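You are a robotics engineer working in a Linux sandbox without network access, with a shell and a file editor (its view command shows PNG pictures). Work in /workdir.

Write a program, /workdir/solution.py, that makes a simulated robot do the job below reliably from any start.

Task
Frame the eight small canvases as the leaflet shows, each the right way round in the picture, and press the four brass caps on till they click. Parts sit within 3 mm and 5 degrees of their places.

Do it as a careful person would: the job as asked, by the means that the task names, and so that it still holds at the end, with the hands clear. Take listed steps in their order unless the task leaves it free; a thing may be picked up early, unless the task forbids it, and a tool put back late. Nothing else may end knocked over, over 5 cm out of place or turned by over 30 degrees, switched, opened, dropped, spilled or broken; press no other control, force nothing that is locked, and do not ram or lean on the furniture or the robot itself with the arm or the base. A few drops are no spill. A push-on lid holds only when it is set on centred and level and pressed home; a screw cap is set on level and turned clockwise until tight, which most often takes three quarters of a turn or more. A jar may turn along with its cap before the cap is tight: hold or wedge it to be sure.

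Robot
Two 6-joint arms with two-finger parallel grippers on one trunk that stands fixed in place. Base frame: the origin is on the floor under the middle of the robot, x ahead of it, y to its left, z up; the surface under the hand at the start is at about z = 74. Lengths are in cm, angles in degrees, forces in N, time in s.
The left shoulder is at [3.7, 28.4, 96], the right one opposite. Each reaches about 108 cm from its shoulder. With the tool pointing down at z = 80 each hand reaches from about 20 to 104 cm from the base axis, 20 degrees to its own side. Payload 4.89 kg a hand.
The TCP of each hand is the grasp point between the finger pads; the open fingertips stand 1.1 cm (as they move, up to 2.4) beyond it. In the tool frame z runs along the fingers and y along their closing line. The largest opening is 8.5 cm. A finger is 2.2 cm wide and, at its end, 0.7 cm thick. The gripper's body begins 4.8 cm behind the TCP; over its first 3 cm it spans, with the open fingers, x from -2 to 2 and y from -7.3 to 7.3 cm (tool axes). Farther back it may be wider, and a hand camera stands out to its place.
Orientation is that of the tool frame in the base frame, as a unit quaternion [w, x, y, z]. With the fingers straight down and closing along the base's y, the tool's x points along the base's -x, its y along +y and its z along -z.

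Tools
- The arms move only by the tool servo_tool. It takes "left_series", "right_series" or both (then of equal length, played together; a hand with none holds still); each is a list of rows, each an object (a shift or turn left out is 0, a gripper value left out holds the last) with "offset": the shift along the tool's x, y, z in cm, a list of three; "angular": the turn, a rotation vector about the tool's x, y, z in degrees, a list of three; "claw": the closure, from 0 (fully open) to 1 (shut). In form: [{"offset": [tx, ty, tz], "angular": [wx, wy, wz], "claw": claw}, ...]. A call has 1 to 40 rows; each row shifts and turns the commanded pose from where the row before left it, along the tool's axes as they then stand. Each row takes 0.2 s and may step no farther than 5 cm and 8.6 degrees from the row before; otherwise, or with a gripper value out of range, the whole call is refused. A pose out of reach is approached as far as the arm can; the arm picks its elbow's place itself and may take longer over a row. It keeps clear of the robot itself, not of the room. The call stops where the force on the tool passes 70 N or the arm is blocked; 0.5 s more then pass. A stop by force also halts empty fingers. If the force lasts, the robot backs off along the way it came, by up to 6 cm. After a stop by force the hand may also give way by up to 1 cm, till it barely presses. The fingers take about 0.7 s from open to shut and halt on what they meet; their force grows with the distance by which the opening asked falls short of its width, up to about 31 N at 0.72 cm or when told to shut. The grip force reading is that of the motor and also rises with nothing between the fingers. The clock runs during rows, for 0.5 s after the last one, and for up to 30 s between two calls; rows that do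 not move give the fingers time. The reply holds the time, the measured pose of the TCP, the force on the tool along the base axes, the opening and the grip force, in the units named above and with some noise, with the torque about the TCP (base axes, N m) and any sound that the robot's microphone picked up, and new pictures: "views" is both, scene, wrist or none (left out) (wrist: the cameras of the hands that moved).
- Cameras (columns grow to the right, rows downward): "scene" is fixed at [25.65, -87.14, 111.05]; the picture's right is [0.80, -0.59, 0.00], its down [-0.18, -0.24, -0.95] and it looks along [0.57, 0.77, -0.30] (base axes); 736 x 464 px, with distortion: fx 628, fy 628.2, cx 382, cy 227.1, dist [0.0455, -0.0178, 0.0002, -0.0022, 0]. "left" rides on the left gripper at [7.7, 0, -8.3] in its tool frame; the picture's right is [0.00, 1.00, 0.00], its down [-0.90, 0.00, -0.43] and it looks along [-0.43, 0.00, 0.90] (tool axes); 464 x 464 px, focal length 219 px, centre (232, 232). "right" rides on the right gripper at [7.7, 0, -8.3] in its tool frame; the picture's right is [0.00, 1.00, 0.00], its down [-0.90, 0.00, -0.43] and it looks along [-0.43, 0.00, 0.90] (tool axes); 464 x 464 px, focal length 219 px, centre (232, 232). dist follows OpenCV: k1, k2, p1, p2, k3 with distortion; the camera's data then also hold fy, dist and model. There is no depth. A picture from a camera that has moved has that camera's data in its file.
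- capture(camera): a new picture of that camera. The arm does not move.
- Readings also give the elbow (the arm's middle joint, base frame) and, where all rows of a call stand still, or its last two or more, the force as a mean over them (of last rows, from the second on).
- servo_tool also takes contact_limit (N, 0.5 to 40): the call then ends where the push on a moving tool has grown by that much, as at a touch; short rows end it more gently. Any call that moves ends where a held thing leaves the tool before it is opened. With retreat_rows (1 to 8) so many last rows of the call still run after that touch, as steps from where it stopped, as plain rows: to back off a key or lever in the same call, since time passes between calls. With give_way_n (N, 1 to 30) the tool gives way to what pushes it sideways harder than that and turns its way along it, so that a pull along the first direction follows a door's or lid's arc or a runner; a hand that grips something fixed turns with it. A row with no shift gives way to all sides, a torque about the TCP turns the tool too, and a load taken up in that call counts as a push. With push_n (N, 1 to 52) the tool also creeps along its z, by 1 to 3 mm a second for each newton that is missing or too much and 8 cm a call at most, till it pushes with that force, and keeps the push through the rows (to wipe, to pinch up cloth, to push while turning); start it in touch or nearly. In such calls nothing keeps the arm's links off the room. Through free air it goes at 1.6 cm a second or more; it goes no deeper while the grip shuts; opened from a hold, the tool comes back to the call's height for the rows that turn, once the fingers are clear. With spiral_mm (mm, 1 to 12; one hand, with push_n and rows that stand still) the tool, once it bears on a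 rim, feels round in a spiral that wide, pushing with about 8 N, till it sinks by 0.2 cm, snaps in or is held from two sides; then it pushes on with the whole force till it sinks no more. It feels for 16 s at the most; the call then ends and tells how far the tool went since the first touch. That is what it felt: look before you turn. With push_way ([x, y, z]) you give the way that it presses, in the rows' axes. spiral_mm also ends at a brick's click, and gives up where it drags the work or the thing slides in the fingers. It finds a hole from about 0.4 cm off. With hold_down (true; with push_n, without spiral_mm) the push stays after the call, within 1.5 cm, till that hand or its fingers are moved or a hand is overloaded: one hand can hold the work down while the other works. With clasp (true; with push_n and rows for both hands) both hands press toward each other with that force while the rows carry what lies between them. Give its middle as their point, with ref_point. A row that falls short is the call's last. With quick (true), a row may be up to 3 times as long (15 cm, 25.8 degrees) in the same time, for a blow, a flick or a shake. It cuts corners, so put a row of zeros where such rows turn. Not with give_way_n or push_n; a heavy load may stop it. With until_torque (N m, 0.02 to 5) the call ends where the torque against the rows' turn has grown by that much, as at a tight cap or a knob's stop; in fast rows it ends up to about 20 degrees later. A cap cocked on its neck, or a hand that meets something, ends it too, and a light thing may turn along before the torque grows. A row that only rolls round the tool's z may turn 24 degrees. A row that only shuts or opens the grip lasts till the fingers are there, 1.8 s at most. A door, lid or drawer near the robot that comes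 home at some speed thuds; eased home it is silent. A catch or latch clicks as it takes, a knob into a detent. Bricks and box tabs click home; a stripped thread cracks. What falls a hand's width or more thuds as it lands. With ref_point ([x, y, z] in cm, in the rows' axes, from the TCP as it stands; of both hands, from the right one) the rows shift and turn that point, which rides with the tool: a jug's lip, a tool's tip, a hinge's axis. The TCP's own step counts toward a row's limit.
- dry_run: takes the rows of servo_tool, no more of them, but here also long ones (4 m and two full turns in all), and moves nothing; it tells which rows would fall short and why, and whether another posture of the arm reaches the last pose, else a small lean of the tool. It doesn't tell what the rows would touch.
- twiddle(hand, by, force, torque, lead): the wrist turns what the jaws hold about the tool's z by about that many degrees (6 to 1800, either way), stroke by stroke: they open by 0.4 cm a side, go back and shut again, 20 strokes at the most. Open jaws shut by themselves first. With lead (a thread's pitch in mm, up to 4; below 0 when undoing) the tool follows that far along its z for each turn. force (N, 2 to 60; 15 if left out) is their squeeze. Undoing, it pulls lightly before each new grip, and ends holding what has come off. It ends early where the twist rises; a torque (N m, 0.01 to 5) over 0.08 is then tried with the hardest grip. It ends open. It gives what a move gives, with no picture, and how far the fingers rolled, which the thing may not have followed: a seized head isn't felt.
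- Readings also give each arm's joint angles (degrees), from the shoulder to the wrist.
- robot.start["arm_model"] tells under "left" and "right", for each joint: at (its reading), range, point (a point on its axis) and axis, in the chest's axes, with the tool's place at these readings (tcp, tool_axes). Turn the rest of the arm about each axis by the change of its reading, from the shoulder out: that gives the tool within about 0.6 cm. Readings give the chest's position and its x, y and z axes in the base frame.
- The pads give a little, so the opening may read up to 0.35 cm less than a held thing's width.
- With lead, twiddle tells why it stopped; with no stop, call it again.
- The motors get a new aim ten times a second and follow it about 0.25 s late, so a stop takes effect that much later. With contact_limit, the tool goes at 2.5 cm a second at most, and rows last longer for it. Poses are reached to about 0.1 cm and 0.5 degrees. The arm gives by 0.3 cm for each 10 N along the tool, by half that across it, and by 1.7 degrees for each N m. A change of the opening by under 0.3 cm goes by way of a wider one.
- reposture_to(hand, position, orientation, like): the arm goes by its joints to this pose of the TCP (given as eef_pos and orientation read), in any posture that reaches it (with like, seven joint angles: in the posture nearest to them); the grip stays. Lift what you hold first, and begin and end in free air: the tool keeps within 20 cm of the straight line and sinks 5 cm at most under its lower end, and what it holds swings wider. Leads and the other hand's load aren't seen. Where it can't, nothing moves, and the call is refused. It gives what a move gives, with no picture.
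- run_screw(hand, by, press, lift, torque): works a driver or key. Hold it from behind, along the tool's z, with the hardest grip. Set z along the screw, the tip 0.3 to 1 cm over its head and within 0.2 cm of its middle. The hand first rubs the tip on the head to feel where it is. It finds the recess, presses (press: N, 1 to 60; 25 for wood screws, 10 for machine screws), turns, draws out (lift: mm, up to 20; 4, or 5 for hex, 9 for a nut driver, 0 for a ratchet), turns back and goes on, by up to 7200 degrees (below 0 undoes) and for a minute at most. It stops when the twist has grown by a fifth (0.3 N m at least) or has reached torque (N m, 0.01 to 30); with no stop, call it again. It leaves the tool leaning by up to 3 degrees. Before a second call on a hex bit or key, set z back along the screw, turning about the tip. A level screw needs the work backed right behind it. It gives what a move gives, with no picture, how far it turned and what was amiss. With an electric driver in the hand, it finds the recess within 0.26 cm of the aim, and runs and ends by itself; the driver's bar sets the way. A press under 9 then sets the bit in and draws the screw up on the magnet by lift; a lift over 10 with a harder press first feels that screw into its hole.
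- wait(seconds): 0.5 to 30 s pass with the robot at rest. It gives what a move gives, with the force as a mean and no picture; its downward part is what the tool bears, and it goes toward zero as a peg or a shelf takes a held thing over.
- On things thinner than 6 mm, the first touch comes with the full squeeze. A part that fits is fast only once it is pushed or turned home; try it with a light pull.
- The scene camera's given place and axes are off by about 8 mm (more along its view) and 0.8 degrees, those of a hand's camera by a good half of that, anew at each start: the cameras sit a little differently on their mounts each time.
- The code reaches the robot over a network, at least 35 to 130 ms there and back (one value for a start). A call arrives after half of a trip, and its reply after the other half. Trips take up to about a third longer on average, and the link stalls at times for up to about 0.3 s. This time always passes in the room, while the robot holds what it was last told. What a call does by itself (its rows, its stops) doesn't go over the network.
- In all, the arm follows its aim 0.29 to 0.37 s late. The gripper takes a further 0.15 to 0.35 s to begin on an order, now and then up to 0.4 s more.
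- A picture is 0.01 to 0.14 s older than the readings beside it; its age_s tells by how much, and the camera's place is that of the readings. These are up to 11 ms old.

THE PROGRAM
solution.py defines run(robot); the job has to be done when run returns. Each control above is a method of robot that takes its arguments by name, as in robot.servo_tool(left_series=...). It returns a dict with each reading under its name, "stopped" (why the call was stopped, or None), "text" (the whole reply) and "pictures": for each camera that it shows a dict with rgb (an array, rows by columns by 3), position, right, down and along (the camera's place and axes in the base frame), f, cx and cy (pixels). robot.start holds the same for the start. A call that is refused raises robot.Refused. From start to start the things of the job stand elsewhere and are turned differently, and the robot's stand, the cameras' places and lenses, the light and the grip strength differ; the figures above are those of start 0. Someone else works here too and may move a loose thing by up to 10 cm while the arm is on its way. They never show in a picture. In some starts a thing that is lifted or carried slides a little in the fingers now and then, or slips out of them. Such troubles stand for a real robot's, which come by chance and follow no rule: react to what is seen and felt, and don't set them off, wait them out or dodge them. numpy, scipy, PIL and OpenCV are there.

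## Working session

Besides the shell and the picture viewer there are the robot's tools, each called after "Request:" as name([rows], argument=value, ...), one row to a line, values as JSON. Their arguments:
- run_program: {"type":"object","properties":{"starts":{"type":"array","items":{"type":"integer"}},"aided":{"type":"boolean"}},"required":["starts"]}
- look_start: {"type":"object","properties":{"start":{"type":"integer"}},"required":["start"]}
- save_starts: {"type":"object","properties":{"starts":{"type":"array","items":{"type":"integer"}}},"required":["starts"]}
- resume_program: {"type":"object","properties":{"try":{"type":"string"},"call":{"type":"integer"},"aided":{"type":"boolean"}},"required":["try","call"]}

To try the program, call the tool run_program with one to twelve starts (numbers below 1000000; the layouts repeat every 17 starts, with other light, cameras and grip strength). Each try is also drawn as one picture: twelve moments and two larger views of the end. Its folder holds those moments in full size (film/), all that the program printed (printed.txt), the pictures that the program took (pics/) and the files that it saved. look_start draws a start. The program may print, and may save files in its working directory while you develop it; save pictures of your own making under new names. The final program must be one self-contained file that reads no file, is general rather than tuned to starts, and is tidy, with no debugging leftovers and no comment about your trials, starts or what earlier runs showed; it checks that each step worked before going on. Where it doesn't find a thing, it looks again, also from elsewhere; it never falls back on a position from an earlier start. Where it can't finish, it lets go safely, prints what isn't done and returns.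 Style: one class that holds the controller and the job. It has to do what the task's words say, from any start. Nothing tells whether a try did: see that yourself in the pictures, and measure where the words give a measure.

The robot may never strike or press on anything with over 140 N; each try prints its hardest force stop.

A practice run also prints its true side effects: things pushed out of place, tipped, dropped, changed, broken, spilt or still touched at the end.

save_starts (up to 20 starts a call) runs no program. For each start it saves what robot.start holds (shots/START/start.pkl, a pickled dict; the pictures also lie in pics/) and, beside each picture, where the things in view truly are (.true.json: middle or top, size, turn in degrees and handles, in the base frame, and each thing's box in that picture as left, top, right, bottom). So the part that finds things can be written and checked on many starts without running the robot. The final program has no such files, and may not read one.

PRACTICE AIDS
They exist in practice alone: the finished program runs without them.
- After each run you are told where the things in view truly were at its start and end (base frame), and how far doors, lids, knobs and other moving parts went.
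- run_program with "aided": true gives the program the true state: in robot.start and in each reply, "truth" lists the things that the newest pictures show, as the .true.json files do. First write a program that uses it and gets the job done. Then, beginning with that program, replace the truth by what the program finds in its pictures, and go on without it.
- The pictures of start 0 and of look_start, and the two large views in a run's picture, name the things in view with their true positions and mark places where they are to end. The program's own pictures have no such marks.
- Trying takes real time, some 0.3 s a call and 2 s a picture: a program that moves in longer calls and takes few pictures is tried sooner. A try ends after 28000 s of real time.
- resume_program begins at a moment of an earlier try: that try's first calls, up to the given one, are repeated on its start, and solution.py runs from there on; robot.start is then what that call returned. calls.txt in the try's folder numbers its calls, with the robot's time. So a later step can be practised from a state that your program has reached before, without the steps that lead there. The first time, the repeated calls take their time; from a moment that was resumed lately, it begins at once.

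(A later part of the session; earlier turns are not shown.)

```bash
cd /workdir; cat dev/a_head.py dev/e_job.py
```

```text
"""Frame eight mini canvases on their backing board and press the corner caps on.

Lengths are in cm, angles in degrees. A pose is a 4 x 4 matrix in the base frame. A thing's
own frame has its origin under its middle, z up and, for the board and rails, x lengthwise.
"""
from copy import copy
from itertools import product
from types import SimpleNamespace

import cv2
import numpy as np
from scipy.spatial import ConvexHull, cKDTree
from scipy.spatial.transform import Rotation

TABLE = 74.0
ROOM = ((50, 122), (-80, 84))
SURVEYS = ((70, 6), (78, 14), (62, -4))
SIDES = {'left': 1, 'right': -1}
OPEN = 8.55
PATIENCE = 10
CAMERA = (7.7, 0.0, -8.3)
CAMERA_AXES = np.array([[0, -0.9023, -0.4311], [1, 0, 0], [0, -0.4311, 0.9023]])

# The kit.
BOARD = (30.8, 23.0, 1.06)
BLOCK = (3.3, 5.8, 0.95)
CANVAS = (5.06, 7.56, 1.53)
RAILS = {'long rail': (30.86, 1.96, 2.33), 'short rail': (23.06, 1.96, 2.33)}
LAP = 2.06
CAP = (1.7, 1.7, 1.6)
SLOTS = [(x, y) for y in (4.45, -4.45) for x in (-9.6, -3.2, 3.2, 9.6)]
PINS = [(x, y) for x in (-14.45, 14.45) for y in (-10.55, 10.55)]
PIN_TOP = 4.4

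# The picture in reading order, the order in which the leaflet lays it, and a sketch of it.
COLOURS = ['blue', 'yellow', 'orange', 'purple', 'teal', 'green', 'brown', 'red']
LAYING = ['purple', 'orange', 'yellow', 'blue', 'red', 'brown', 'green', 'teal']
SKETCH = """
bbbbbbbbbb yyyyyyyyyy yyoooooooo pppppppppp
bbb.bbb.bb yyyyyyyyyy yooooooooo ppppp..ppp
bb.......b yyyyyyyyyy oooooooooo ppppp..ppp
b......... .yyyyyyyyy oooooooooo ppppp...pp
bbbbb..... .yyyyyyyyy oooooooooo oppppp..pp
bbbbbbbbbb yyyyyyyyyo oooooooooo oppppppppp
bbbbbbbbbb yyyyyyyyyo oooooooooo pppppppppp
bbbbbbbbbb yyyyyyyyyy oooooooooo pppppppppp
bbbbbbbbbb yyyyyyyyyy oooooooooo oppppppppp
bbbbbbbbbb yy.....yyy oooooooooo pppppppppp
bbbbbbbbbb yy.....yyy oooo#ooooo pppppppppp
bbbbbbbbby yy.....yyy yooooooooo pp#pp#####
bb####bbby yyy....o## oooooooooo p#########
########by ooy####### ###o##oo## ##########
########## ########## ########## ##########
tttttttttt tggggggggg nnnn#nnnnn rrrrrrrrrr
ttttt-tttt tggggggggg nnnn#nnnnn rrrrrrrrrr
ttttt-tttt tggggggggg nnnn##nnnn rrrrrrrrrr
tttt..tttt tggggggggg nnnn#nnnnn rrrrrrrrrr
ttt...tttt gggggggggg nnnn#nnnnn rrrrrrrrrr
tttttttttt gggggggggg nnnn#nnnnn rrrrr-rrr-
tttttttttt gggggggggg nnnnn#nnnn rrr-------
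tttttttttt gggggggggg nnnn##nn-- ----------
tttttttttt gggggggggg nnnn#nn--- -rrrrrrrrr
tttttttttt gggggggggg nnnnn----- rrrrrrrrrr
tttttttttg gggggggggg nnn-n--nnn rrrrrrrrrr
tttttttttg ggggggg--g -------nnn rrrrrrrrrr
tttttttttg gg-------- ---nnnnnnn rrrrrrrrrr
ttttttttgg g---g---g- nnnnnnnnnn rrrrrrrrrr
ttttttttg- ----gggggg nnnnnnnnnn rrrrrrrrrr
"""
LETTERS = dict(zip('byoptgnr.-#', COLOURS + ['white', 'cream', 'slate']))

# How things look in a picture that is scaled to make the table white.
PAINTS = {
    'table': (0.9, 0.9, 0.9), 'board': (0.28, 0.28, 0.28),
    'block': (0.9, 0.75, 0.54), 'rail': (0.76, 0.57, 0.37), 'brass': (0.55, 0.42, 0.15),
    'steel': (0.5, 0.5, 0.5), 'blue': (0.26, 0.41, 0.82), 'yellow': (1.05, 0.92, 0.3),
    'orange': (1.02, 0.52, 0.2), 'purple': (0.51, 0.34, 0.7), 'teal': (0.22, 0.65, 0.7),
    'green': (0.35, 0.65, 0.39), 'brown': (0.57, 0.41, 0.31), 'red': (0.9, 0.27, 0.26),
    'white': (1.08, 1.08, 1.08), 'cream': (1.05, 0.98, 0.78), 'slate': (0.26, 0.29, 0.33),
}
HOLES = {'rail': (0.3, 0.3, 0.3), 'cap': (0.15, 0.1, 0.03)}

# Edges are told by their change of hue more than of brightness, which shadows upset.
SHADE_IGNORED = {'board': [0.9], 'rail': [0.9], 'canvas': [0.0, 0.9], 'cap': [0.0, 0.9]}
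CLEAR_EDGE = {'board': 0.05, 'rail': 0.05, 'canvas': 0.05, 'cap': 0.14}

# How far a fit may move a pose: along and about the thing's x, y and z.
STEADY = np.array([0.03, 0.03, 0, 0, 0, 0.12])
SEATED = np.array([0.2, 0.2, 0, 0, 0, 1])
LYING = np.array([2, 2, 0, 0, 0, 15])
FALLEN = {'board': LYING, 'canvas': np.array([2, 2, 1, 12, 12, 15]),
          'rail': np.array([2, 2, 1, 8, 6, 15]), 'cap': np.array([2, 2, 1, 0, 0, 25])}
GRIPPED = {'rail': np.array([0.03, 0.1, 0.3, 0, 0, 0.6]), 'cap': np.array([0.02, 0.02, 0.3, 0, 0, 0])}
SLID = {'rail': np.array([0.8, 0.1, 0.3, 0, 6, 0.6]), 'cap': np.array([0.1, 0.1, 0.6, 0, 0, 0])}

# How high a held part is kept above what it has to clear. A rail may hang tilted in the fingers.
CLEARANCE = {'canvas': 0.8, 'rail': 2.4, 'cap': 1.1}

# How far outside its place a held part may be shown to the camera, best first.
ASIDES = {'canvas': (), 'rail': (3.5, 2.5, -3.5), 'cap': (-3.5,)}

# How far a fitted part can be from the middle of its place.
PLAY = np.array([0.12, 0.12, 0, 0, 0, 0.4])

# Heights above the table at which a fallen part may lie, and the ways in which a fit is started
# from a rough pose: (roll onto another side, further twist, x, y, yaw).
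LEVELS = (0.0, 1.0, 2.0, 2.6, 3.3)
TRIALS = {
    'board': list(product([0], [0], (0, 1.2, -1.2), (0, 1.2, -1.2), (0, 2.5, -2.5))),
    'canvas': [(0, 0, 0, 0, 0)] + list(product([180], [0], [0], (0, 1, -1), (0, 20, -20))),
    'rail': [(roll, twist, x, 0, yaw) for twist in (0, 30, -30)
             for roll, yaw in ((0, 0), (180, 0), (90, 0), (90, 180))
             for x in ((0, 1.2, -1.2) if twist else (0, 0.7, -0.7, 1.4, -1.4))],
    'cap': [(0, 0, 0, 0, 0), (180, 0, 0, 0, 0)] + [(90, 0, 0, 0, yaw) for yaw in range(0, 360, 45)],
}

# How far a part that lies on the wrong side is turned and set back, so that it settles on the next one.
TIPPING = {'canvas': (112, 3.8), 'rail': (61, 0), 'cap': (84, 0)}

    # ------------------------------------------------------------ planning

    def places(self, part):
        """The free places for a part, as poses on the board."""
        level = BOARD[2]
        if part.kind == 'canvas':
            free = [flat(*SLOTS[COLOURS.index(part.name)], level)]
        elif part.name == 'long rail':
            free = [flat(0, side * PINS[0][1], level) for side in (1, -1)]
        elif part.name == 'short rail':
            free = [flat(side * PINS[0][0], 0, level, 90) for side in (1, -1)]
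        else:
            free = [flat(x, y, level + RAILS['long rail'][2]) for x, y in PINS]
        taken = [other.place for other in self.parts if other.name == part.name and other.place is not None]
        return [place for place in free if all(np.linalg.norm((place - t)[:2, 3]) > 1 for t in taken)]

    def holds(self, choices, pose, cloud=None, placing=False):
        """For each hand and style, the cheapest of these grips that works on a part at a pose."""
        best = {}
        for hand, grip in product(SIDES, choices):
            tool = pose @ grip.tool
            cost = grip.cost / 2 + strain(self.arms[hand], tool)
            key = (hand, grip.style)
            if cost >= best.get(key, (np.inf,))[0] or (placing and grip.banked):
                continue
            if cloud is not None:
                opening = grip.width + 0.5 if placing else grip.opening
                room = self.room_for(tool, grip.width, opening, cloud)
                cost += np.inf if room < 0.1 else 0.0 if placing else 3 * max(0.9 - room, 0)
            if cost < best.get(key, (np.inf,))[0]:
                best[key] = (cost, grip)
        return best

    def plan(self, part):
        """Chooses hand and grip, and a place on the board or else a spot for a new grip."""
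        cloud = self.cloud(part)
        picks = self.holds(grips(part), part.pose, cloud)
        if not picks:
            raise RuntimeError('no grip reaches it')
        if part.roll:
            return self.plan_righting(part, picks, cloud)
        settings = [(self.holds(grips(part), self.board.pose @ place, cloud, True), place)
                    for place in self.places(part)]
        settings = [(options, place) for options, place in settings if options]
        if not settings:
            raise RuntimeError('its place is out of reach')
        direct = [(picks[key][0] + options[key][0], key, place)
                  for options, place in settings for key in options if key in picks]
        cost, key, place = min(direct, key=lambda entry: entry[0], default=(np.inf, None, None))
        first = min(picks, key=lambda way: picks[way][0])
        options = min((options for options, _ in settings), key=lambda o: min(c for c, _ in o.values()))
        if cost > picks[first][0] + min(c for c, _ in options.values()) + 4.5:
            spot = self.stopover(part, first, options, cloud)
            if spot is not None:
                return SimpleNamespace(hand=first[0], grip=picks[first][1], place=None, spot=spot)
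        if key is None:
            raise RuntimeError('no way to bring it to its place')
        return SimpleNamespace(hand=key[0], grip=picks[key][1], place=place, spot=None)

    def plan_righting(self, part, picks, cloud):
        """Chooses hand and grip, and a spot for tipping the part or else for a new grip."""
        onward = {(hand, 'tipping'): (0.0, None) for hand in SIDES}
        for way in sorted(picks, key=lambda way: (way[1] != 'tipping', picks[way][0])):
            hand, grip = way[0], picks[way][1]
            if onward.pop(way, None):
                spot = self.tipping_spot(part, self.arms[hand], grip, cloud)
            else:
                spot = self.stopover(part, way, onward, cloud) if onward else None
            if spot is not None:
                return SimpleNamespace(hand=hand, grip=grip, place=None, spot=spot)
        raise RuntimeError('there is no room to set it upright')

    def tipping_spot(self, part, arm, grip, cloud):
        """A spot where the hand has the room and the reach to tip a part."""
        def effort(spot):
            tool = spot @ tipping(part) @ grip.tool
            room = self.room_for(tool, grip.width, grip.opening, cloud)
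            return strain(arm, spot @ grip.tool) + strain(arm, tool) + (np.inf if room < 1 else max(4 - room, 0))

        return self.free_spot(part, cloud, effort)

    def stopover(self, part, way, onward, cloud):
        """A free spot where a part held one way can be laid down and taken up another way."""
        hand, style = way
        seats = grips(part)
        arriving = [grip for grip in seats if grip.style == style]
        leaving = sorted(((cost + grip.cost / 2, side, grip) for (side, kept), (cost, _) in onward.items()
                          for grip in seats if grip.style == kept), key=lambda entry: entry[0])[:12]

        def effort(spot):
            if part.roll and not self.holds([grip for _, _, grip in leaving], spot, cloud):
                return np.inf
            return (min(strain(self.arms[hand], spot @ grip.tool) for grip in arriving)
                    + min(rest + strain(self.arms[side], spot @ grip.tool) for rest, side, grip in leaving))

        return self.free_spot(part, cloud, effort, 360 if part.kind == 'cap' and not part.roll else 30)

    def free_spot(self, part, cloud, effort, turn=30):
        """The best pose for a part on the open table: near by, roomy and of little effort."""
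        ground = np.unique(np.round(cloud * (1, 1, 0)), axis=0)
        best, lowest = None, np.inf
        for x, y, yaw in product(range(66, 92, 3), range(-54, 58, 3), range(0, 360, turn)):
            spot = flat(x, y, TABLE, yaw)
            cost = np.linalg.norm((spot - part.pose)[:2, 3]) / 40
            if cost >= lowest:
                continue
            room, margin = self.footing(part, spot, ground[(abs(ground[:, :2] - (x, y)) < 20).all(1)])
            cost += max(4.5 - room, 0) + max(5 - margin, 0) / 2
            if min(room, margin) >= 2 and cost < lowest:
                cost += effort(spot)
                if cost < lowest:
                    best, lowest = spot, cost
        return best

    def board_station(self):
        """Where the board can slide to, so that the arms reach it best and it crowds no loose part."""
        riding = [part for part in self.others(self.board) if aloft(part)]
        ground = np.unique(np.round(self.cloud(self.board, *riding) * (2, 2, 0)) / 2, axis=0)
        start = self.board.pose
        least = min(1.0, self.footing(self.board, start, ground)[0] - 0.2)
        jobs = [(place[:3, 3], int(part.pose[1, 3] < 0), part.kind == 'rail', 1 / len(self.places(part)))
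                for part in self.others(self.board) for place in self.places(part)]
        if not jobs:
            return start
        points, hands, rails, shares = (np.array(values) for values in zip(*jobs))
        shoulders = np.array([self.arms[hand].base for hand in SIDES])
        stations = []
        for dx, dy, turn in product(range(-16, 4), range(-20, 21, 2), range(-24, 25, 4)):
            pose = flat(dx, dy) @ start @ flat(yaw=turn)
            room, margin = self.footing(self.board, pose, ground)
            if (margin > 2 and room > least) or not (dx or dy or turn):
                spans = np.linalg.norm((carried(pose, points)[:, None] - shoulders)[..., :2], axis=2)
                cost = (shares * (1 + 3 * rails)) @ np.maximum(spans[range(len(hands)), hands] - 89, 0) ** 2 / 30
                cost += rails @ np.maximum(spans.min(1) - 90.5, 0) ** 2 / 4
                cost += max(5 - margin, 0) ** 2 / 4 + 12 * max(2.7 - room, 0) ** 2
                cost += np.hypot(dx, dy) / 10 + abs(turn) / 20 + bool(dx or dy or turn)
                stations.append((cost, dx, dy, turn))
        for _, dx, dy, turn in sorted(stations):
            poses = (flat(s * dx, s * dy) @ start @ flat(yaw=s * turn) for s in np.linspace(1, 0.1, 10))
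            if all(self.footing(self.board, pose, ground)[0] > least for pose in poses):
                return flat(dx, dy) @ start @ flat(yaw=turn)
        return start

    def handle(self, station):
        """The best hand, tool pose on the board and width for sliding the board to a station.

        It is held by a bare block, or by the canvas on one.
        """
        choices = []
        for canvas, hand, yaw, lean in product(self.parts[:len(SLOTS)], SIDES, (90, 270), (0, -12, 12)):
            if canvas.place is None:
                place, width, height = self.places(canvas)[0], BLOCK[0], 0.12
            else:
                place, width, height = canvas.place, CANVAS[0], 1.05
            seat = place @ backed(pointing(0, 0, height + abs(lean) / 50, yaw, lean), fingertip(width))
            cost = sum(strain(self.arms[hand], pose @ seat) for pose in (self.board.pose, station))
            cost += abs(place[0, 3]) / 3 + abs(lean) / 12 + (hand != self.working) / 2
            choices.append((cost, hand, seat, width))
        return min(choices, key=lambda choice: choice[0])[1:]

    # ------------------------------------------------------------ handling

    def draw_board_near(self):
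        """Slides the board to where it is easy to work on."""
        for _ in range(3):
            station = self.board_station()
            if np.allclose(station, self.board.pose):
                return
            hand, seat, width = self.handle(station)
            opening = width + (1.2 if width == BLOCK[0] else 0.6)
< truncated lines 290-496 >
...""
        held = self.held
        pose = raised(self.board.pose @ place, height)
        outward = self.board.pose[:3, :2] @ unit(place[:2, 3])
        asides = [flat(*(out * outward)) @ pose for out in ASIDES[held.part.kind]]
        pose = next((aside for aside in asides if self.table_margin(aside[None, :3, 3]) > 2.5
                     and posture(self.arms[held.hand], aside @ inverse(held.seat))[0] > 0.3), pose)
        view = self.move(held.hand, pose @ inverse(held.seat), look=True)
        self.gauge(view)
        if held.askew:
            raise RuntimeError('it sits askew in the fingers')
        return self.track_board(view)

    def fit(self, place):
        """Brings the held part over its place, lines it up by sight and lowers it home by feel."""
        held = self.held
        hand, part = held.hand, held.part
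        place = inverse(self.board.pose) @ self.carry(self.board.pose @ place)
        entry = BLOCK[2] if part.kind == 'canvas' else PIN_TOP - place[2, 3] - part.low[0, 2]
        hover = entry + CLEARANCE[part.kind] + part.low[0, 2]
        seat = {'canvas': self.seat_canvas, 'rail': self.seat_rail, 'cap': self.seat_cap}[part.kind]
        for attempt in range(5):
            if not self.take_aim(place, hover):
                self.search(self.board)
                place = inverse(self.board.pose) @ self.carry(self.board.pose @ place)
                if posture(self.arms[hand], raised(self.board.pose @ place, hover) @ inverse(held.seat))[0] < 0.2:
                    raise RuntimeError('its place is now out of reach')
                self.take_aim(place, hover)
            radius, angle = 0.08 * np.sqrt(max(attempt - 1, 0)), 2.4 * attempt
            goal = flat(radius * np.cos(angle), radius * np.sin(angle)) @ self.board.pose @ place
            self.move(hand, raised(goal, hover) @ inverse(held.seat))
            self.line_up(raised(goal, entry + (0.8 if part.kind == 'rail' else 0.4)))
            if seat(goal @ inverse(held.seat), entry):
                return place
            if part.kind == 'rail':
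                self.gauge(self.arrive(hand, [], look=True))
                self.level_rail()
            self.move(hand, raised(self.aim[hand], goal[2, 3] + hover - part.pose[2, 3]), pace=0.5)
        raise RuntimeError('it would not go home')

    def set_down(self, tool):
        """Lowers the hand till it touches; True if that is at the given pose."""
        hand = self.held.hand
        self.go(hand, raised(tool, -0.5), 0.2, contact_limit=5)
        return self.tool(hand)[2, 3] - tool[2, 3] < 0.45

    def seat_canvas(self, tool, entry):
        return not self.go(self.held.hand, raised(tool, entry - 0.5), 0.09, contact_limit=4) and self.set_down(tool)

    def step_past(self, tool, level):
        """Steps a rail down past a level. If it comes to rest there, tells the twist on the hand.

        The twist can't grow beyond the little that turns the rail between the pads.
        """
        hand = self.held.hand
        most = np.clip(self.reading[f'{hand}_grip_force'] / 165, 0.14, 0.19)
        for depth in np.linspace(-0.1, 0.5, 5):
            self.move(hand, raised(tool, level - depth), pace=0.25)
            twist = self.reading[f'{hand}_torque'] @ tool[:3, 1]
            if abs(twist) > most or self.reading[f'{hand}_wrist_force'][2] > 3.5:
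                return twist
        return None

    def slide_home(self, tool):
        """Slides a rail down its pins, easing it on in steps where it catches; True if it gets home."""
        def height():
            return (self.tool(self.held.hand) - tool)[2, 3]

        for _ in range(4):
            if self.set_down(tool) or self.step_past(tool, height() - 0.2) is not None:
                break
        return height() < 0.45

    def seat_rail(self, tool, entry):
        """Lowers a rail over its pins, keeping it to the outside, where the laps have most room.

        A short rail that still rests on a shoulder is lifted and moved away from that end.
        """
        hand, part = self.held.hand, self.held.part
        outward = unit((part.pose - self.board.pose)[:3, 3] * (1, 1, 0))
        if self.step_past(tool, entry) is not None:
            return False
        if part.name == 'long rail':
            return self.slide_home(tool) and not self.go(hand, flat(*(0.15 * outward)) @ self.aim[hand])
        shoulder, shift = part.low[0, 2], 0.1 * outward
        for _ in range(4):
            self.arrive(hand, [raised(tool, shoulder + 0.3), raised(flat(*shift) @ tool, shoulder + 0.3)])
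            tool = flat(*shift) @ tool
            twist = self.step_past(tool, shoulder)
            if twist is None:
                return self.slide_home(tool)
            shift = 0.1 * np.cross(tool[:3, 1], (0, 0, 1)) * np.clip(twist / 0.19, -1, 1) + 0.05 * outward
        return False

    def seat_cap(self, tool, entry):
        """Sets a cap over its pin, feeling round if it lands on the tip, and presses it down."""
        hand = self.held.hand

        def threaded():
            return (self.tool(hand) - tool)[2, 3] < entry - 0.3

        self.go(hand, raised(tool, entry - 0.55), 0.08, contact_limit=4)
        if not threaded():
            self.servo(hand, [], still=2, push_n=9, spiral_mm=4, push_way=(-tool[2, :3]).tolist())
        beside = np.linalg.norm((self.tool(hand) - tool)[:2, 3]) > 0.6 and not self.clicked
        if beside or not threaded():
            return False
        return self.clicked or self.go(hand, raised(self.tool(hand), -2.5), 0.08, contact_limit=20) or self.clicked

    def press_cap(self, cap, place):
        """Presses a cap that sits on its pin home from above, with the shut fingertips."""
        options = self.holds(grips(cap), self.board.pose @ place, self.cloud(cap), True)
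        if not options:
            raise RuntimeError('its place is out of reach')
        (hand, _), (_, grip) = min(options.items(), key=lambda option: option[1][0])
        axes = (self.board.pose @ place @ grip.tool)[:3, :3]
        tip = (-np.clip(axes[2, 0] / 0.2, -0.9, 0.9), 0, fingertip(0))
        for force in (22, 35):
            tool = framed(carried(self.board.pose @ place, (0, 0, CAP[2])) - axes @ tip, axes)
            self.travel(hand, backed(raised(tool, 2), 7), 0)
            self.move(hand, raised(tool, 2))
            self.go(hand, raised(tool, -2), 0.15, contact_limit=force)
            self.move(hand, raised(tool, 2))
            self.track_board(self.move(hand, backed(raised(tool, 2), 7), OPEN, True))
            if self.clicked:
                return
        raise RuntimeError('it did not click')

    def verify(self, part, place, view):
        """Where on the board a part that was let go is seen, if that is its place."""
        for again in (False, True):
            if again:
                view = self.overlook(view.hand, *part.pose[:2, 3], 20)
            self.track_board(view)
            if part.kind == 'cap' and self.clicked:
                return place
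            fit = fit_model(part, self.board.pose @ place, [view], self.others(part), SEATED, (6, 4, 2, 2),
                            brush_terms if part.kind == 'canvas' else edge_terms)
            error = step_between(self.board.pose @ place, fit.pose)
            if fit.support > 0.5 and abs(error[:2]).max() < 0.5 and abs(error[5]) < 4:
                return place @ stepped(np.clip(error, -PLAY, PLAY))
        raise RuntimeError('it is not in its place')

    def place_under(self, part):
        """The free place in which a part lies already, or None."""
        points = slab(part.size * (0, 0, 0) if part.kind == 'cap' else part.size)
        for place, turn in product(self.places(part), (0, 180) if part.kind == 'rail' else (0,)):
            apart = carried(part.pose, points) - carried(self.board.pose @ place @ flat(yaw=turn), points)
            if (abs(apart) < (0.5, 0.5, 0.8 if part.kind == 'cap' else 0.5)).all():
                return place
        return None

    def bring(self, part):
        """Takes one part to its place, or to a spot from which it can go there."""
        place = None if part.roll else self.place_under(part)
        if place is None:
            if part.kind != 'canvas' and aloft(part):
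                self.rescue(part)
                return
            self.clear_the_way(part)
            plan = self.pick(part)
            if plan.spot is not None:
                (self.tip_over if plan.grip.style == 'tipping' else self.lay_down)(plan.spot)
                return
            place = self.fit(plan.place)
            place = self.verify(part, place, self.let_go())
        if part.kind == 'cap' and not self.clicked:
            self.press_cap(part, place)
        part.place, self.clicked = place, False
        self.board = new_board(self.board.pose, [other for other in self.parts if other.place is not None])

    def drag_clear(self, rail):
        """Drags a hemmed-in rail, with the shut fingertips on its top, if that gives it more room."""
        cloud, start = self.cloud(rail), levelled(rail.pose, TABLE)

        def room(x, y):
            return min(*self.footing(rail, start @ flat(x, y), cloud), 2.4)

        least = room(0, 0)
        gain, x, y = max((room(x, y) - least - np.hypot(x, y) / 20, x, y)
                         for x, y in product(range(-6, 7, 3), np.linspace(-3, 3, 25))
                         if all(room(share * x, share * y) > least - 0.1 for share in (0.3, 0.6)))
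        tools = [start @ backed(pointing(0, 0, rail.size[2], yaw, lean), fingertip(0))
                 for yaw, lean in product(range(0, 360, 90), range(-24, 25, 12))]
        cost, hand, tool = min(((strain(self.arms[hand], tool) + 20 * tool[2, 2], hand, tool)
                                for hand, tool in product(SIDES, tools) if self.room_for(tool, 0, 0, cloud) > 0.2),
                               key=lambda way: way[0], default=(np.inf, None, None))
        if gain < 0.25 or cost == np.inf:
            return False
        self.travel(hand, backed(raised(tool, 1.5), 8), 0)
        self.move(hand, raised(tool, 1.5))
        self.go(hand, raised(tool, -0.6), 0.15, contact_limit=4)
        self.go(hand, start @ flat(x, y) @ inverse(start) @ self.aim[hand], 0.2,
                push_n=6, push_way=(-tool[2, :3]).tolist())
        self.move(hand, raised(self.aim[hand], 1.5))
        rail.pose = start @ flat(x, y)
        self.search(rail)
        return True

    def clear_the_way(self, part):
        """Moves the board if it is hard to reach or crowds the part, and then other things that do."""
        def open_grips(*without):
            return [grip for _, grip in self.holds(grips(part), part.pose, self.cloud(part, *without)).values()]

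        def crowded():
            return all(grip.banked for grip in open_grips())

        costs = [cost for place in self.places(part)
                 for cost, _ in self.holds(grips(part), self.board.pose @ place, placing=True).values()]
        if (min(costs, default=np.inf) > 1.5 and not part.roll) or crowded():
            self.draw_board_near()
        neighbours = sorted(self.others(part, self.board),
                            key=lambda other: self.footing(part, part.pose, carried(other.pose, other.skin)))[:2]
        rails = [other for other in [part] + neighbours if other.kind == 'rail' and not aloft(other)]
        for _ in range(4):
            if not crowded() or not any(self.drag_clear(rail) for rail in rails):
                break
        if not open_grips() and open_grips(*neighbours):
            self.pick(next((other for other in neighbours if open_grips(other)), neighbours[0]))
            self.put_aside()

    def put_aside(self):
        """Lays the held part on a free spot near by, or else back where it was."""
        held = self.held
        spot = self.free_spot(held.part, self.cloud(held.part),
                              lambda spot: strain(self.arms[held.hand], spot @ inverse(held.seat)))
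        self.lay_down(held.origin if spot is None else spot)

    def put_straight_down(self):
        hand, part = self.held.hand, self.held.part
        self.go(hand, raised(self.aim[hand], TABLE - 0.6 - part.pose[2, 3]), 0.2, contact_limit=2.5)
        self.let_go()

    def back_off(self):
        hand = self.working
        if hand and self.aim[hand][2, 3] < TABLE + 11:
            self.grip(hand, max(self.gap(hand), 1) + 0.8)
            self.rise(hand)

    # ------------------------------------------------------------ the job

    def attempt(self, name, step, *arguments):
        """Runs a step and tells if it went through; if not, says why."""
        try:
            step(*arguments)
        except (RuntimeError, ValueError, self.robot.Refused) as trouble:
            print(f'{name}: {trouble}')
            return False
        return True

    def recover(self):
        """After a failed step, lays down what the hand holds and draws it back from the table."""
        for step in (self.put_aside, self.put_aside, self.put_straight_down):
            if self.held:
                self.attempt('laying down', step)
        if not self.held:
            self.attempt('backing off', self.back_off)

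    def next_part(self):
        """A part that has gone astray, or else the next in the leaflet's order, unless it is given up.

        Of like parts, one that lies on the board goes first and one that gave trouble last.
        """
        waiting = [part for part in self.parts if part.place is None]
        hopeful = [part for part in waiting if part.troubles < PATIENCE]
        astray = [part for part in hopeful if part.pose is not None and not part.sure]
        return min(astray or [part for part in hopeful if part.name == waiting[0].name],
                   key=lambda part: (not aloft(part), int(part.troubles)), default=None)

    def assemble(self):
        for _ in range(PATIENCE * len(self.parts)):
            part = self.next_part()
            if part is None or self.held:
                return
            if not part.sure:
                if not self.attempt(part.name, self.search, part):
                    part.troubles, part.pose = part.troubles + PATIENCE / 2, None
                    self.recover()
            elif self.attempt(part.name, self.bring, part):
                part.troubles += 0.45
            else:
                part.troubles, part.sure = part.troubles + 1, False
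                self.recover()

    def work(self):
        if any(self.attempt('survey', self.take_stock) for _ in range(2)):
            if not self.attempt('board', self.draw_board_near):
                self.recover()
            self.assemble()
        self.attempt('parking', self.park, self.working or 'left')
        missing = [part.name for part in self.parts if part.place is None]
        print('Not fitted: ' + ', '.join(missing) if missing else 'The picture is framed and all four caps clicked.')


def run(robot):
    Framer(robot).work()
```

```bash
cd /workdir; diff dev/bak/v041/solution.py dev/src.py
```

```text
110c110
<     'canvas': [(0, 0, 0, 0, 0)],
---
>     'canvas': [(0, 0, 0, 0, 0)] + list(product([180], [0], [0], (0, 1, -1), (0, 20, -20))),
117,118c117,118
< # How far a part that lies on the wrong side is turned, so that it settles on the next one.
< TIPPING = {'rail': 61, 'cap': 84}
---
> # How far a part that lies on the wrong side is turned and set back, so that it settles on the next one.
> TIPPING = {'canvas': (112, 3.8), 'rail': (61, 0), 'cap': (84, 0)}
313,314c313,315
<     """The pose, on its edge, from which a part settles a quarter turn nearer to upright."""
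<     turn = stepped([0, 0, 0, -TIPPING[part.kind], 0, 0])
---
>     """The pose, on its edge, from which a part settles one side nearer to upright."""
>     angle, setback = TIPPING[part.kind]
>     turn = stepped([0, -setback, 0, -angle, 0, 0])
389c390,393
<     """How awkward it is to work at a pose and a little above it; infinite if out of reach."""
---
>     """How awkward it is to work at a pose and a little above it; infinite if out of reach.
> 
>     A tool that tilts far has to do so across the arm's plane, which keeps the wrist off the table.
>     """
392c396,397
<     if spare < 0.6 or abs(spin) > 168:
---
>     dip = abs(tool[:2, 2] @ unit(tool[:2, 3] - arm.base[:2])) * (tool[2, 2] > -0.6)
>     if spare < 0.6 or abs(spin) > 168 or dip > 0.3:
394c399
<     return 2 * np.exp(-spare / 1.2) + 0.5 * (spin / 150) ** 2
---
>     return 2 * np.exp(-spare / 1.2) + 0.5 * (spin / 150) ** 2 + 10 * dip
438c443
<     tipping, a rail is held by the top of its middle, a cap with the tool leaning against the turn.
---
>     tipping, a rail is held by the top of its middle, other parts with the tool leaning against the turn.
442c447,448
<         ways, low, tipping_ways = [(90, CANVAS[0]), (270, CANVAS[0]), (0, CANVAS[1]), (180, CANVAS[1])], 0.7, []
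---
>         ways, low = [(90, CANVAS[0]), (270, CANVAS[0]), (0, CANVAS[1]), (180, CANVAS[1])], 0.7
>         tipping_ways = [] if aloft(part) else [(CANVAS[0], 270, 1.4, 1.2, -58)]
493c499,500
<     for points, side in product((pad, links), (-1, 1)):
---
>     body = corners((-2, 0, -6), (2.1, 2.5, -4.8))
>     for points, side in product((pad, links, body), (-1, 1)):
679a687,698
> def plain_paint(pose, view):
>     """The paint of a canvas's back, if the picture shows one even hue at this pose."""
>     face, clear = (values[4:-4, 4:-4] for values in face_seen(view, pose))
>     if clear.mean() < 0.7:
>         return None
>     hues = unit(cv2.blur(np.exp(face) - 0.13, (5, 5))[clear])
>     hue = np.median(hues, 0)
>     if np.percentile(np.linalg.norm(hues - hue, axis=1), 98) > 0.1:
>         return None
>     return max([*COLOURS, 'board'], key=lambda paint: unit(np.array(PAINTS[paint])) @ hue)
> 
> 
810a830
>         self.missed = []
1020c1040
<         if thing.kind == 'canvas' and thing.faces:
---
>         if thing.kind == 'canvas' and thing.faces and not thing.roll:
1033a1054,1055
>         if thing.roll:
>             return fit if plain_paint(fit.pose, best) == thing.name else None
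1265c1287
<         """A spot where the hand can tilt across the arm's plane, which keeps the wrist off the table."""
---
>         """A spot where the hand has the room and the reach to tip a part."""
1269,1270c1291
<             return (strain(arm, spot @ grip.tool) + strain(arm, tool) + (np.inf if room < 1 else max(4 - room, 0))
<                     + 10 * abs(tool[:2, 2] @ unit(spot[:2, 3] - arm.base[:2])))
---
>             return strain(arm, spot @ grip.tool) + strain(arm, tool) + (np.inf if room < 1 else max(4 - room, 0))
1282a1304,1305
>             if part.roll and not self.holds([grip for _, _, grip in leaving], spot, cloud):
>                 return np.inf
1380c1403,1406
<         """Searches for the things on the table that a picture should show but doesn't; True if none."""
---
>         """Searches for the things on the table that a picture should show but doesn't; True if none.
> 
>         A thing that was then found unmoved is merely hidden from there.
>         """
1384c1410,1413
<             if fit.seen > 30 and fit.support < 0.2 and not aloft(thing):
---
>             sight = np.r_[view.pose[:3, 3], thing.pose[:3, 3]]
>             hidden = thing.sure and any(abs(sight - other).max() < 1 for other in self.missed)
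>             if fit.seen > 30 and fit.support < 0.2 and not aloft(thing) and not hidden:
>                 self.missed.append(sight)
1414c1443
<         if part.kind == 'canvas':
---
>         if part.kind == 'canvas' and not part.roll:
```

```bash
cd /workdir; sed -n 168,385p dev/e_job.py; cat dev/exp_tip.py
```

```text
            if np.allclose(station, self.board.pose):
                return
            hand, seat, width = self.handle(station)
            opening = width + (1.2 if width == BLOCK[0] else 0.6)
            view = self.travel(hand, backed(self.board.pose @ seat, 9), opening, True)
            if not self.all_there(view):
                continue
            if not (self.track_board(view)
                    and self.track_board(self.move(hand, backed(self.board.pose @ seat, 2), look=True))):
                self.search(self.board)
                continue
            gripped = not self.go(hand, self.board.pose @ seat, 0.4, contact_limit=5)
            if gripped:
                self.grip(hand, 0)
                gripped = abs(self.gap(hand) - width) < 0.4
            if gripped:
                self.go(hand, station @ seat, 0.6, contact_limit=15)
                self.board.pose = levelled(self.tool(hand) @ inverse(seat), TABLE)
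            self.grip(hand, opening)
            if not self.track_board(self.move(hand, backed(self.aim[hand], 11), look=True)):
                self.search(self.board)

    def all_there(self, view):
        """Searches for the things on the table that a picture should show but doesn't; True if none.

        A thing that was then found unmoved is merely hidden from there.
        """
        missing = []
        for thing in self.others():
            fit = fit_model(thing, thing.pose, [view], self.others(thing), LYING / 4, (6, 3, 2))
            sight = np.r_[view.pose[:3, 3], thing.pose[:3, 3]]
            hidden = thing.sure and any(abs(sight - other).max() < 1 for other in self.missed)
            if fit.seen > 30 and fit.support < 0.2 and not aloft(thing) and not hidden:
                self.missed.append(sight)
                thing.sure = False
                missing.append(thing)
        for thing in missing:
            self.search(thing)
        return not missing

    def spot_again(self, part, view):
        """Finds a loose part in a new picture; True if it and its neighbours are about where they were."""
        before = part.pose
        fit = self.check(part, before, [view])
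        if not fit:
            self.search(part)
            return False
        round_ = part.kind == 'cap' and part.roll != 90
        part.pose = fit.pose @ flat(yaw=round_ * (yaw_of(before) - yaw_of(fit.pose)))
        return self.all_there(view) and np.linalg.norm((fit.pose - before)[:2, 3]) < 0.8

    def pick(self, part):
        """Takes up a part, looking at it twice on the way down, and returns the plan for it."""
        for _ in range(4):
            plan = self.plan(part)
            hand, grip = plan.hand, plan.grip
            if not self.spot_again(part, self.travel(hand, backed(part.pose @ grip.tool, 9), grip.opening, True)):
                continue
            view = self.move(hand, backed(part.pose @ grip.tool, part.size[2] + 0.6), look=True)
            if self.spot_again(part, view):
                break
        else:
            raise RuntimeError('it keeps moving')
        if part.kind == 'canvas' and not part.roll:
            part.faces = [(np.eye(4), face_seen(view, part.pose))]
        self.grasp(part, hand, grip)
        if part.kind == 'rail' and not part.roll:
            self.gauge(self.arrive(hand, [], look=True))
        return plan

    def grasp(self, part, hand, grip):
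        """Lowers the open fingers round a part and closes them on it."""
        tool = part.pose @ grip.tool
        self.move(hand, backed(tool, part.size[2]))
        if self.go(hand, tool, 0.4, contact_limit=5) and (self.tool(hand) - tool)[2, 3] > 0.45:
            raise RuntimeError('the fingers met something')
        self.grip(hand, 0)
        if not grip.width - 0.35 < self.gap(hand) < grip.opening - 0.6:
            raise RuntimeError('the fingers did not close on it')
        error = step_between(tool, self.tool(hand)) * (1, 0, 1, 0, 1, 0)
        self.held = SimpleNamespace(part=part, hand=hand, seat=inverse(grip.tool @ stepped(error)),
                                    width=grip.width, origin=part.pose, gauged=False, askew=False)
        self.clicked = False

    def rescue(self, part):
        """Lifts a rail or cap off what it fell on and lays it on the open table."""
        picks = self.holds(deep_grips(part), part.pose, self.cloud(part))
        if not picks:
            raise RuntimeError('no grip reaches it where it fell')
        (hand, _), (_, grip) = min(picks.items(), key=lambda pick: pick[1][0])
        self.travel(hand, backed(part.pose @ grip.tool, 9), grip.opening)
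        self.grasp(part, hand, grip)
        self.put_aside()
        part.sure = False

    def level_rail(self):
        """Raises the low end of a tilted rail, which could otherwise jam on a pin when it is lifted."""
        held = self.held
        pose = held.part.pose
        if held.part.kind == 'rail' and abs(pose[2, 0]) > 0.025:
            end = flat(np.sign(pose[2, 0]) * (held.part.size[0] - LAP) / 2)
            self.move(held.hand, levelled(pose @ end, (pose @ end)[2, 3]) @ inverse(held.seat @ end), pace=0.4)

    def kept_low(self, poses, cloud):
        """A level path for the held part, let down as near as is safe to the table and what stands on it."""
        width = self.held.width
        steps = np.linspace((poses[-1] @ self.held.seat)[2, 3] - TABLE - 0.8, 0, 6)
        drops = np.array([next((by for by in steps if self.room_for(raised(pose, -by), width, width, cloud) > 1.5), 0)
                          for pose in poses])
        apart = abs(np.subtract.outer(*2 * [np.arange(len(poses))]))
        return [raised(pose, -by) for pose, by in zip(poses, (drops + 2 * np.maximum(apart - 1, 0)).min(1))]

    def carry(self, goal):
        """Lifts the held part clear of the pins and brings it over a pose; returns that pose.

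        An upright rail or cap is turned whichever way suits the arm. A cap could roll off the table
        if it fell far, so it goes low and slowly.
        """
        held, arm = self.held, self.arms[self.held.hand]
        part, cloud = held.part, self.cloud(held.part)
        turns = [0] if part.roll else {'canvas': [0], 'rail': [0, 180], 'cap': range(0, 360, 5)}[part.kind]

        def cost(pose):
            tool = pose @ inverse(held.seat)
            spare, _, spin = posture(arm, tool)
            return (min(strain(arm, tool), 50 - spare) + abs(spin - posture(arm, self.aim[held.hand])[2]) / 400
                    + 30 * max(0.2 - self.room_for(tool, held.width, held.width + 0.5, cloud), 0))

        goal = min((goal @ flat(yaw=turn) for turn in turns), key=cost)
        self.level_rail()
        height = TABLE + PIN_TOP + (4 if held.askew else CLEARANCE[part.kind])
        start = raised(self.aim[held.hand], max(height - carried(part.pose, slab(part.size))[:, 2].min(), 0))
        end = raised(goal, height - goal[2, 3]) @ inverse(held.seat)
        if part.kind == 'cap':
            start, *poses = self.kept_low([start] + self.route(held.hand, start, end, 2.5), cloud)
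        else:
            poses = self.route(held.hand, start, end)
        self.move(held.hand, start, pace=1.5)
        self.arrive(held.hand, poses)
        return goal

    def gauge(self, view):
        """Measures how the held part sits in the fingers, between whose pads it may have slid.

        Once a rail has been measured, what is likely to change is its tilt about the pads.
        """
        held = self.held
        part, start = held.part, view.tool @ held.seat
        if part.kind == 'canvas':
            across = abs(held.seat[1, :3]) > 0.5
            sliding = np.r_[~across, across]
            fit = fit_model(part, start, [view], [], np.where(sliding, (0.6, 0.6, 0.6, 6, 6, 6), 0.2),
                            (12, 6, 3, 2), brush_terms)
            fit.pose = start @ stepped(step_between(start, fit.pose) * sliding)
        else:
            slack = GRIPPED[part.kind]
            if part.kind == 'rail' and held.gauged:
                x, _, z = np.radians(carried(inverse(held.seat), (0, 0, 1.8)))
                slack = np.vstack([np.diag(slack * (1, 1, 0.5, 1, 1, 1)), 4 * np.array([-z, 0, x, 0, 1, 0])])
            firm = fit_model(part, start, [view], self.others(part), slack, (12, 8, 4, 3, 2, 2))
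            slid = fit_model(part, start, [view], self.others(part), SLID[part.kind], (20, 14, 10, 6, 4, 2, 2))
            fit = slid if slid.support > firm.support + 0.15 else firm
            held.askew = fit.seen > 30 and fit.support < 0.25
        if fit.support > 0.6:
            held.seat, held.gauged = inverse(view.tool) @ fit.pose, True
            part.pose = fit.pose

    def let_go(self):
        """Opens the fingers, backs off and returns a picture from there."""
        held, self.held = self.held, None
        self.grip(held.hand, min(max(held.width, self.gap(held.hand)) + 0.4, OPEN))
        self.move(held.hand, backed(self.aim[held.hand], 2.5), pace=1.2)
        return self.move(held.hand, backed(self.aim[held.hand], 8), look=True)

    def lay_down(self, spot):
        held = self.held
        spot = self.carry(spot)
        view = self.arrive(held.hand, [], look=True)
        self.gauge(view)
        self.level_rail()
        if not self.all_there(view) or self.go(held.hand, raised(spot, 1.2) @ inverse(held.seat), 0.4, contact_limit=6):
            raise RuntimeError('the spot for it may not be free')
        self.go(held.hand, raised(spot, -0.6) @ inverse(held.seat), 0.15, contact_limit=2.5)
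        self.let_go()
        held.part.pose = spot

    def tip_over(self, spot):
        """Sets the held part down on its edge and lets it settle on its next side."""
        hand, part = self.held.hand, self.held.part
        tool = self.carry(spot) @ tipping(part) @ inverse(self.held.seat)
        self.move(hand, raised(tool, 3))
        self.move(hand, raised(tool, 1))
        self.go(hand, raised(tool, -0.6), 0.15, contact_limit=2.5)
        self.let_go()
        part.pose, part.sure = spot, False

    def line_up(self, goal):
        """Brings the held part to a pose close by, and again with a small swing if it lands askew."""
        held = self.held
        tool = goal @ inverse(held.seat)
        self.move(held.hand, tool)
        for _ in range(6):
            if np.radians(abs(step_between(goal, held.part.pose)[5])) * held.part.size[0] < 0.06:
                return
            self.arrive(held.hand, [raised(tool, 0.12) @ flat(yaw=0.7), tool])

    def take_aim(self, place, height):
        """Measures the held part and the board in one picture; False if the board has moved.

        A rail or cap is held a little to one side for it, where it hides no edge.
        """
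        held = self.held
        pose = raised(self.board.pose @ place, height)
        outward = self.board.pose[:3, :2] @ unit(place[:2, 3])
        asides = [flat(*(out * outward)) @ pose for out in ASIDES[held.part.kind]]
        pose = next((aside for aside in asides if self.table_margin(aside[None, :3, 3]) > 2.5
                     and posture(self.arms[held.hand], aside @ inverse(held.seat))[0] > 0.3), pose)
        view = self.move(held.hand, pose @ inverse(held.seat), look=True)
from src import *
from dbg import P
def go(d):
    d.take_stock()
    rail=d.parts[10]
    caps=sorted(d.parts[12:],key=lambda c:c.pose[0,3])
    for p in (rail,caps[0]):
        p.roll=360
        for k in range(3):
            if p.roll==360: d.attempt(p.name,d.bring,p); d.log('STATE',p.name,p.roll)
        if p.roll==90:
            old=grips
            turn_over(p,270); p.pose=p.pose@flat(yaw=180)
            for k in range(3):
                if p.roll==270: d.attempt(p.name,d.bring,p); d.log('STATE',p.name,p.roll)
        for k in range(5):
            if not p.roll: break
            d.attempt(p.name,d.bring,p); d.log('STATE',p.name,p.roll)
    d.park(d.working)
```

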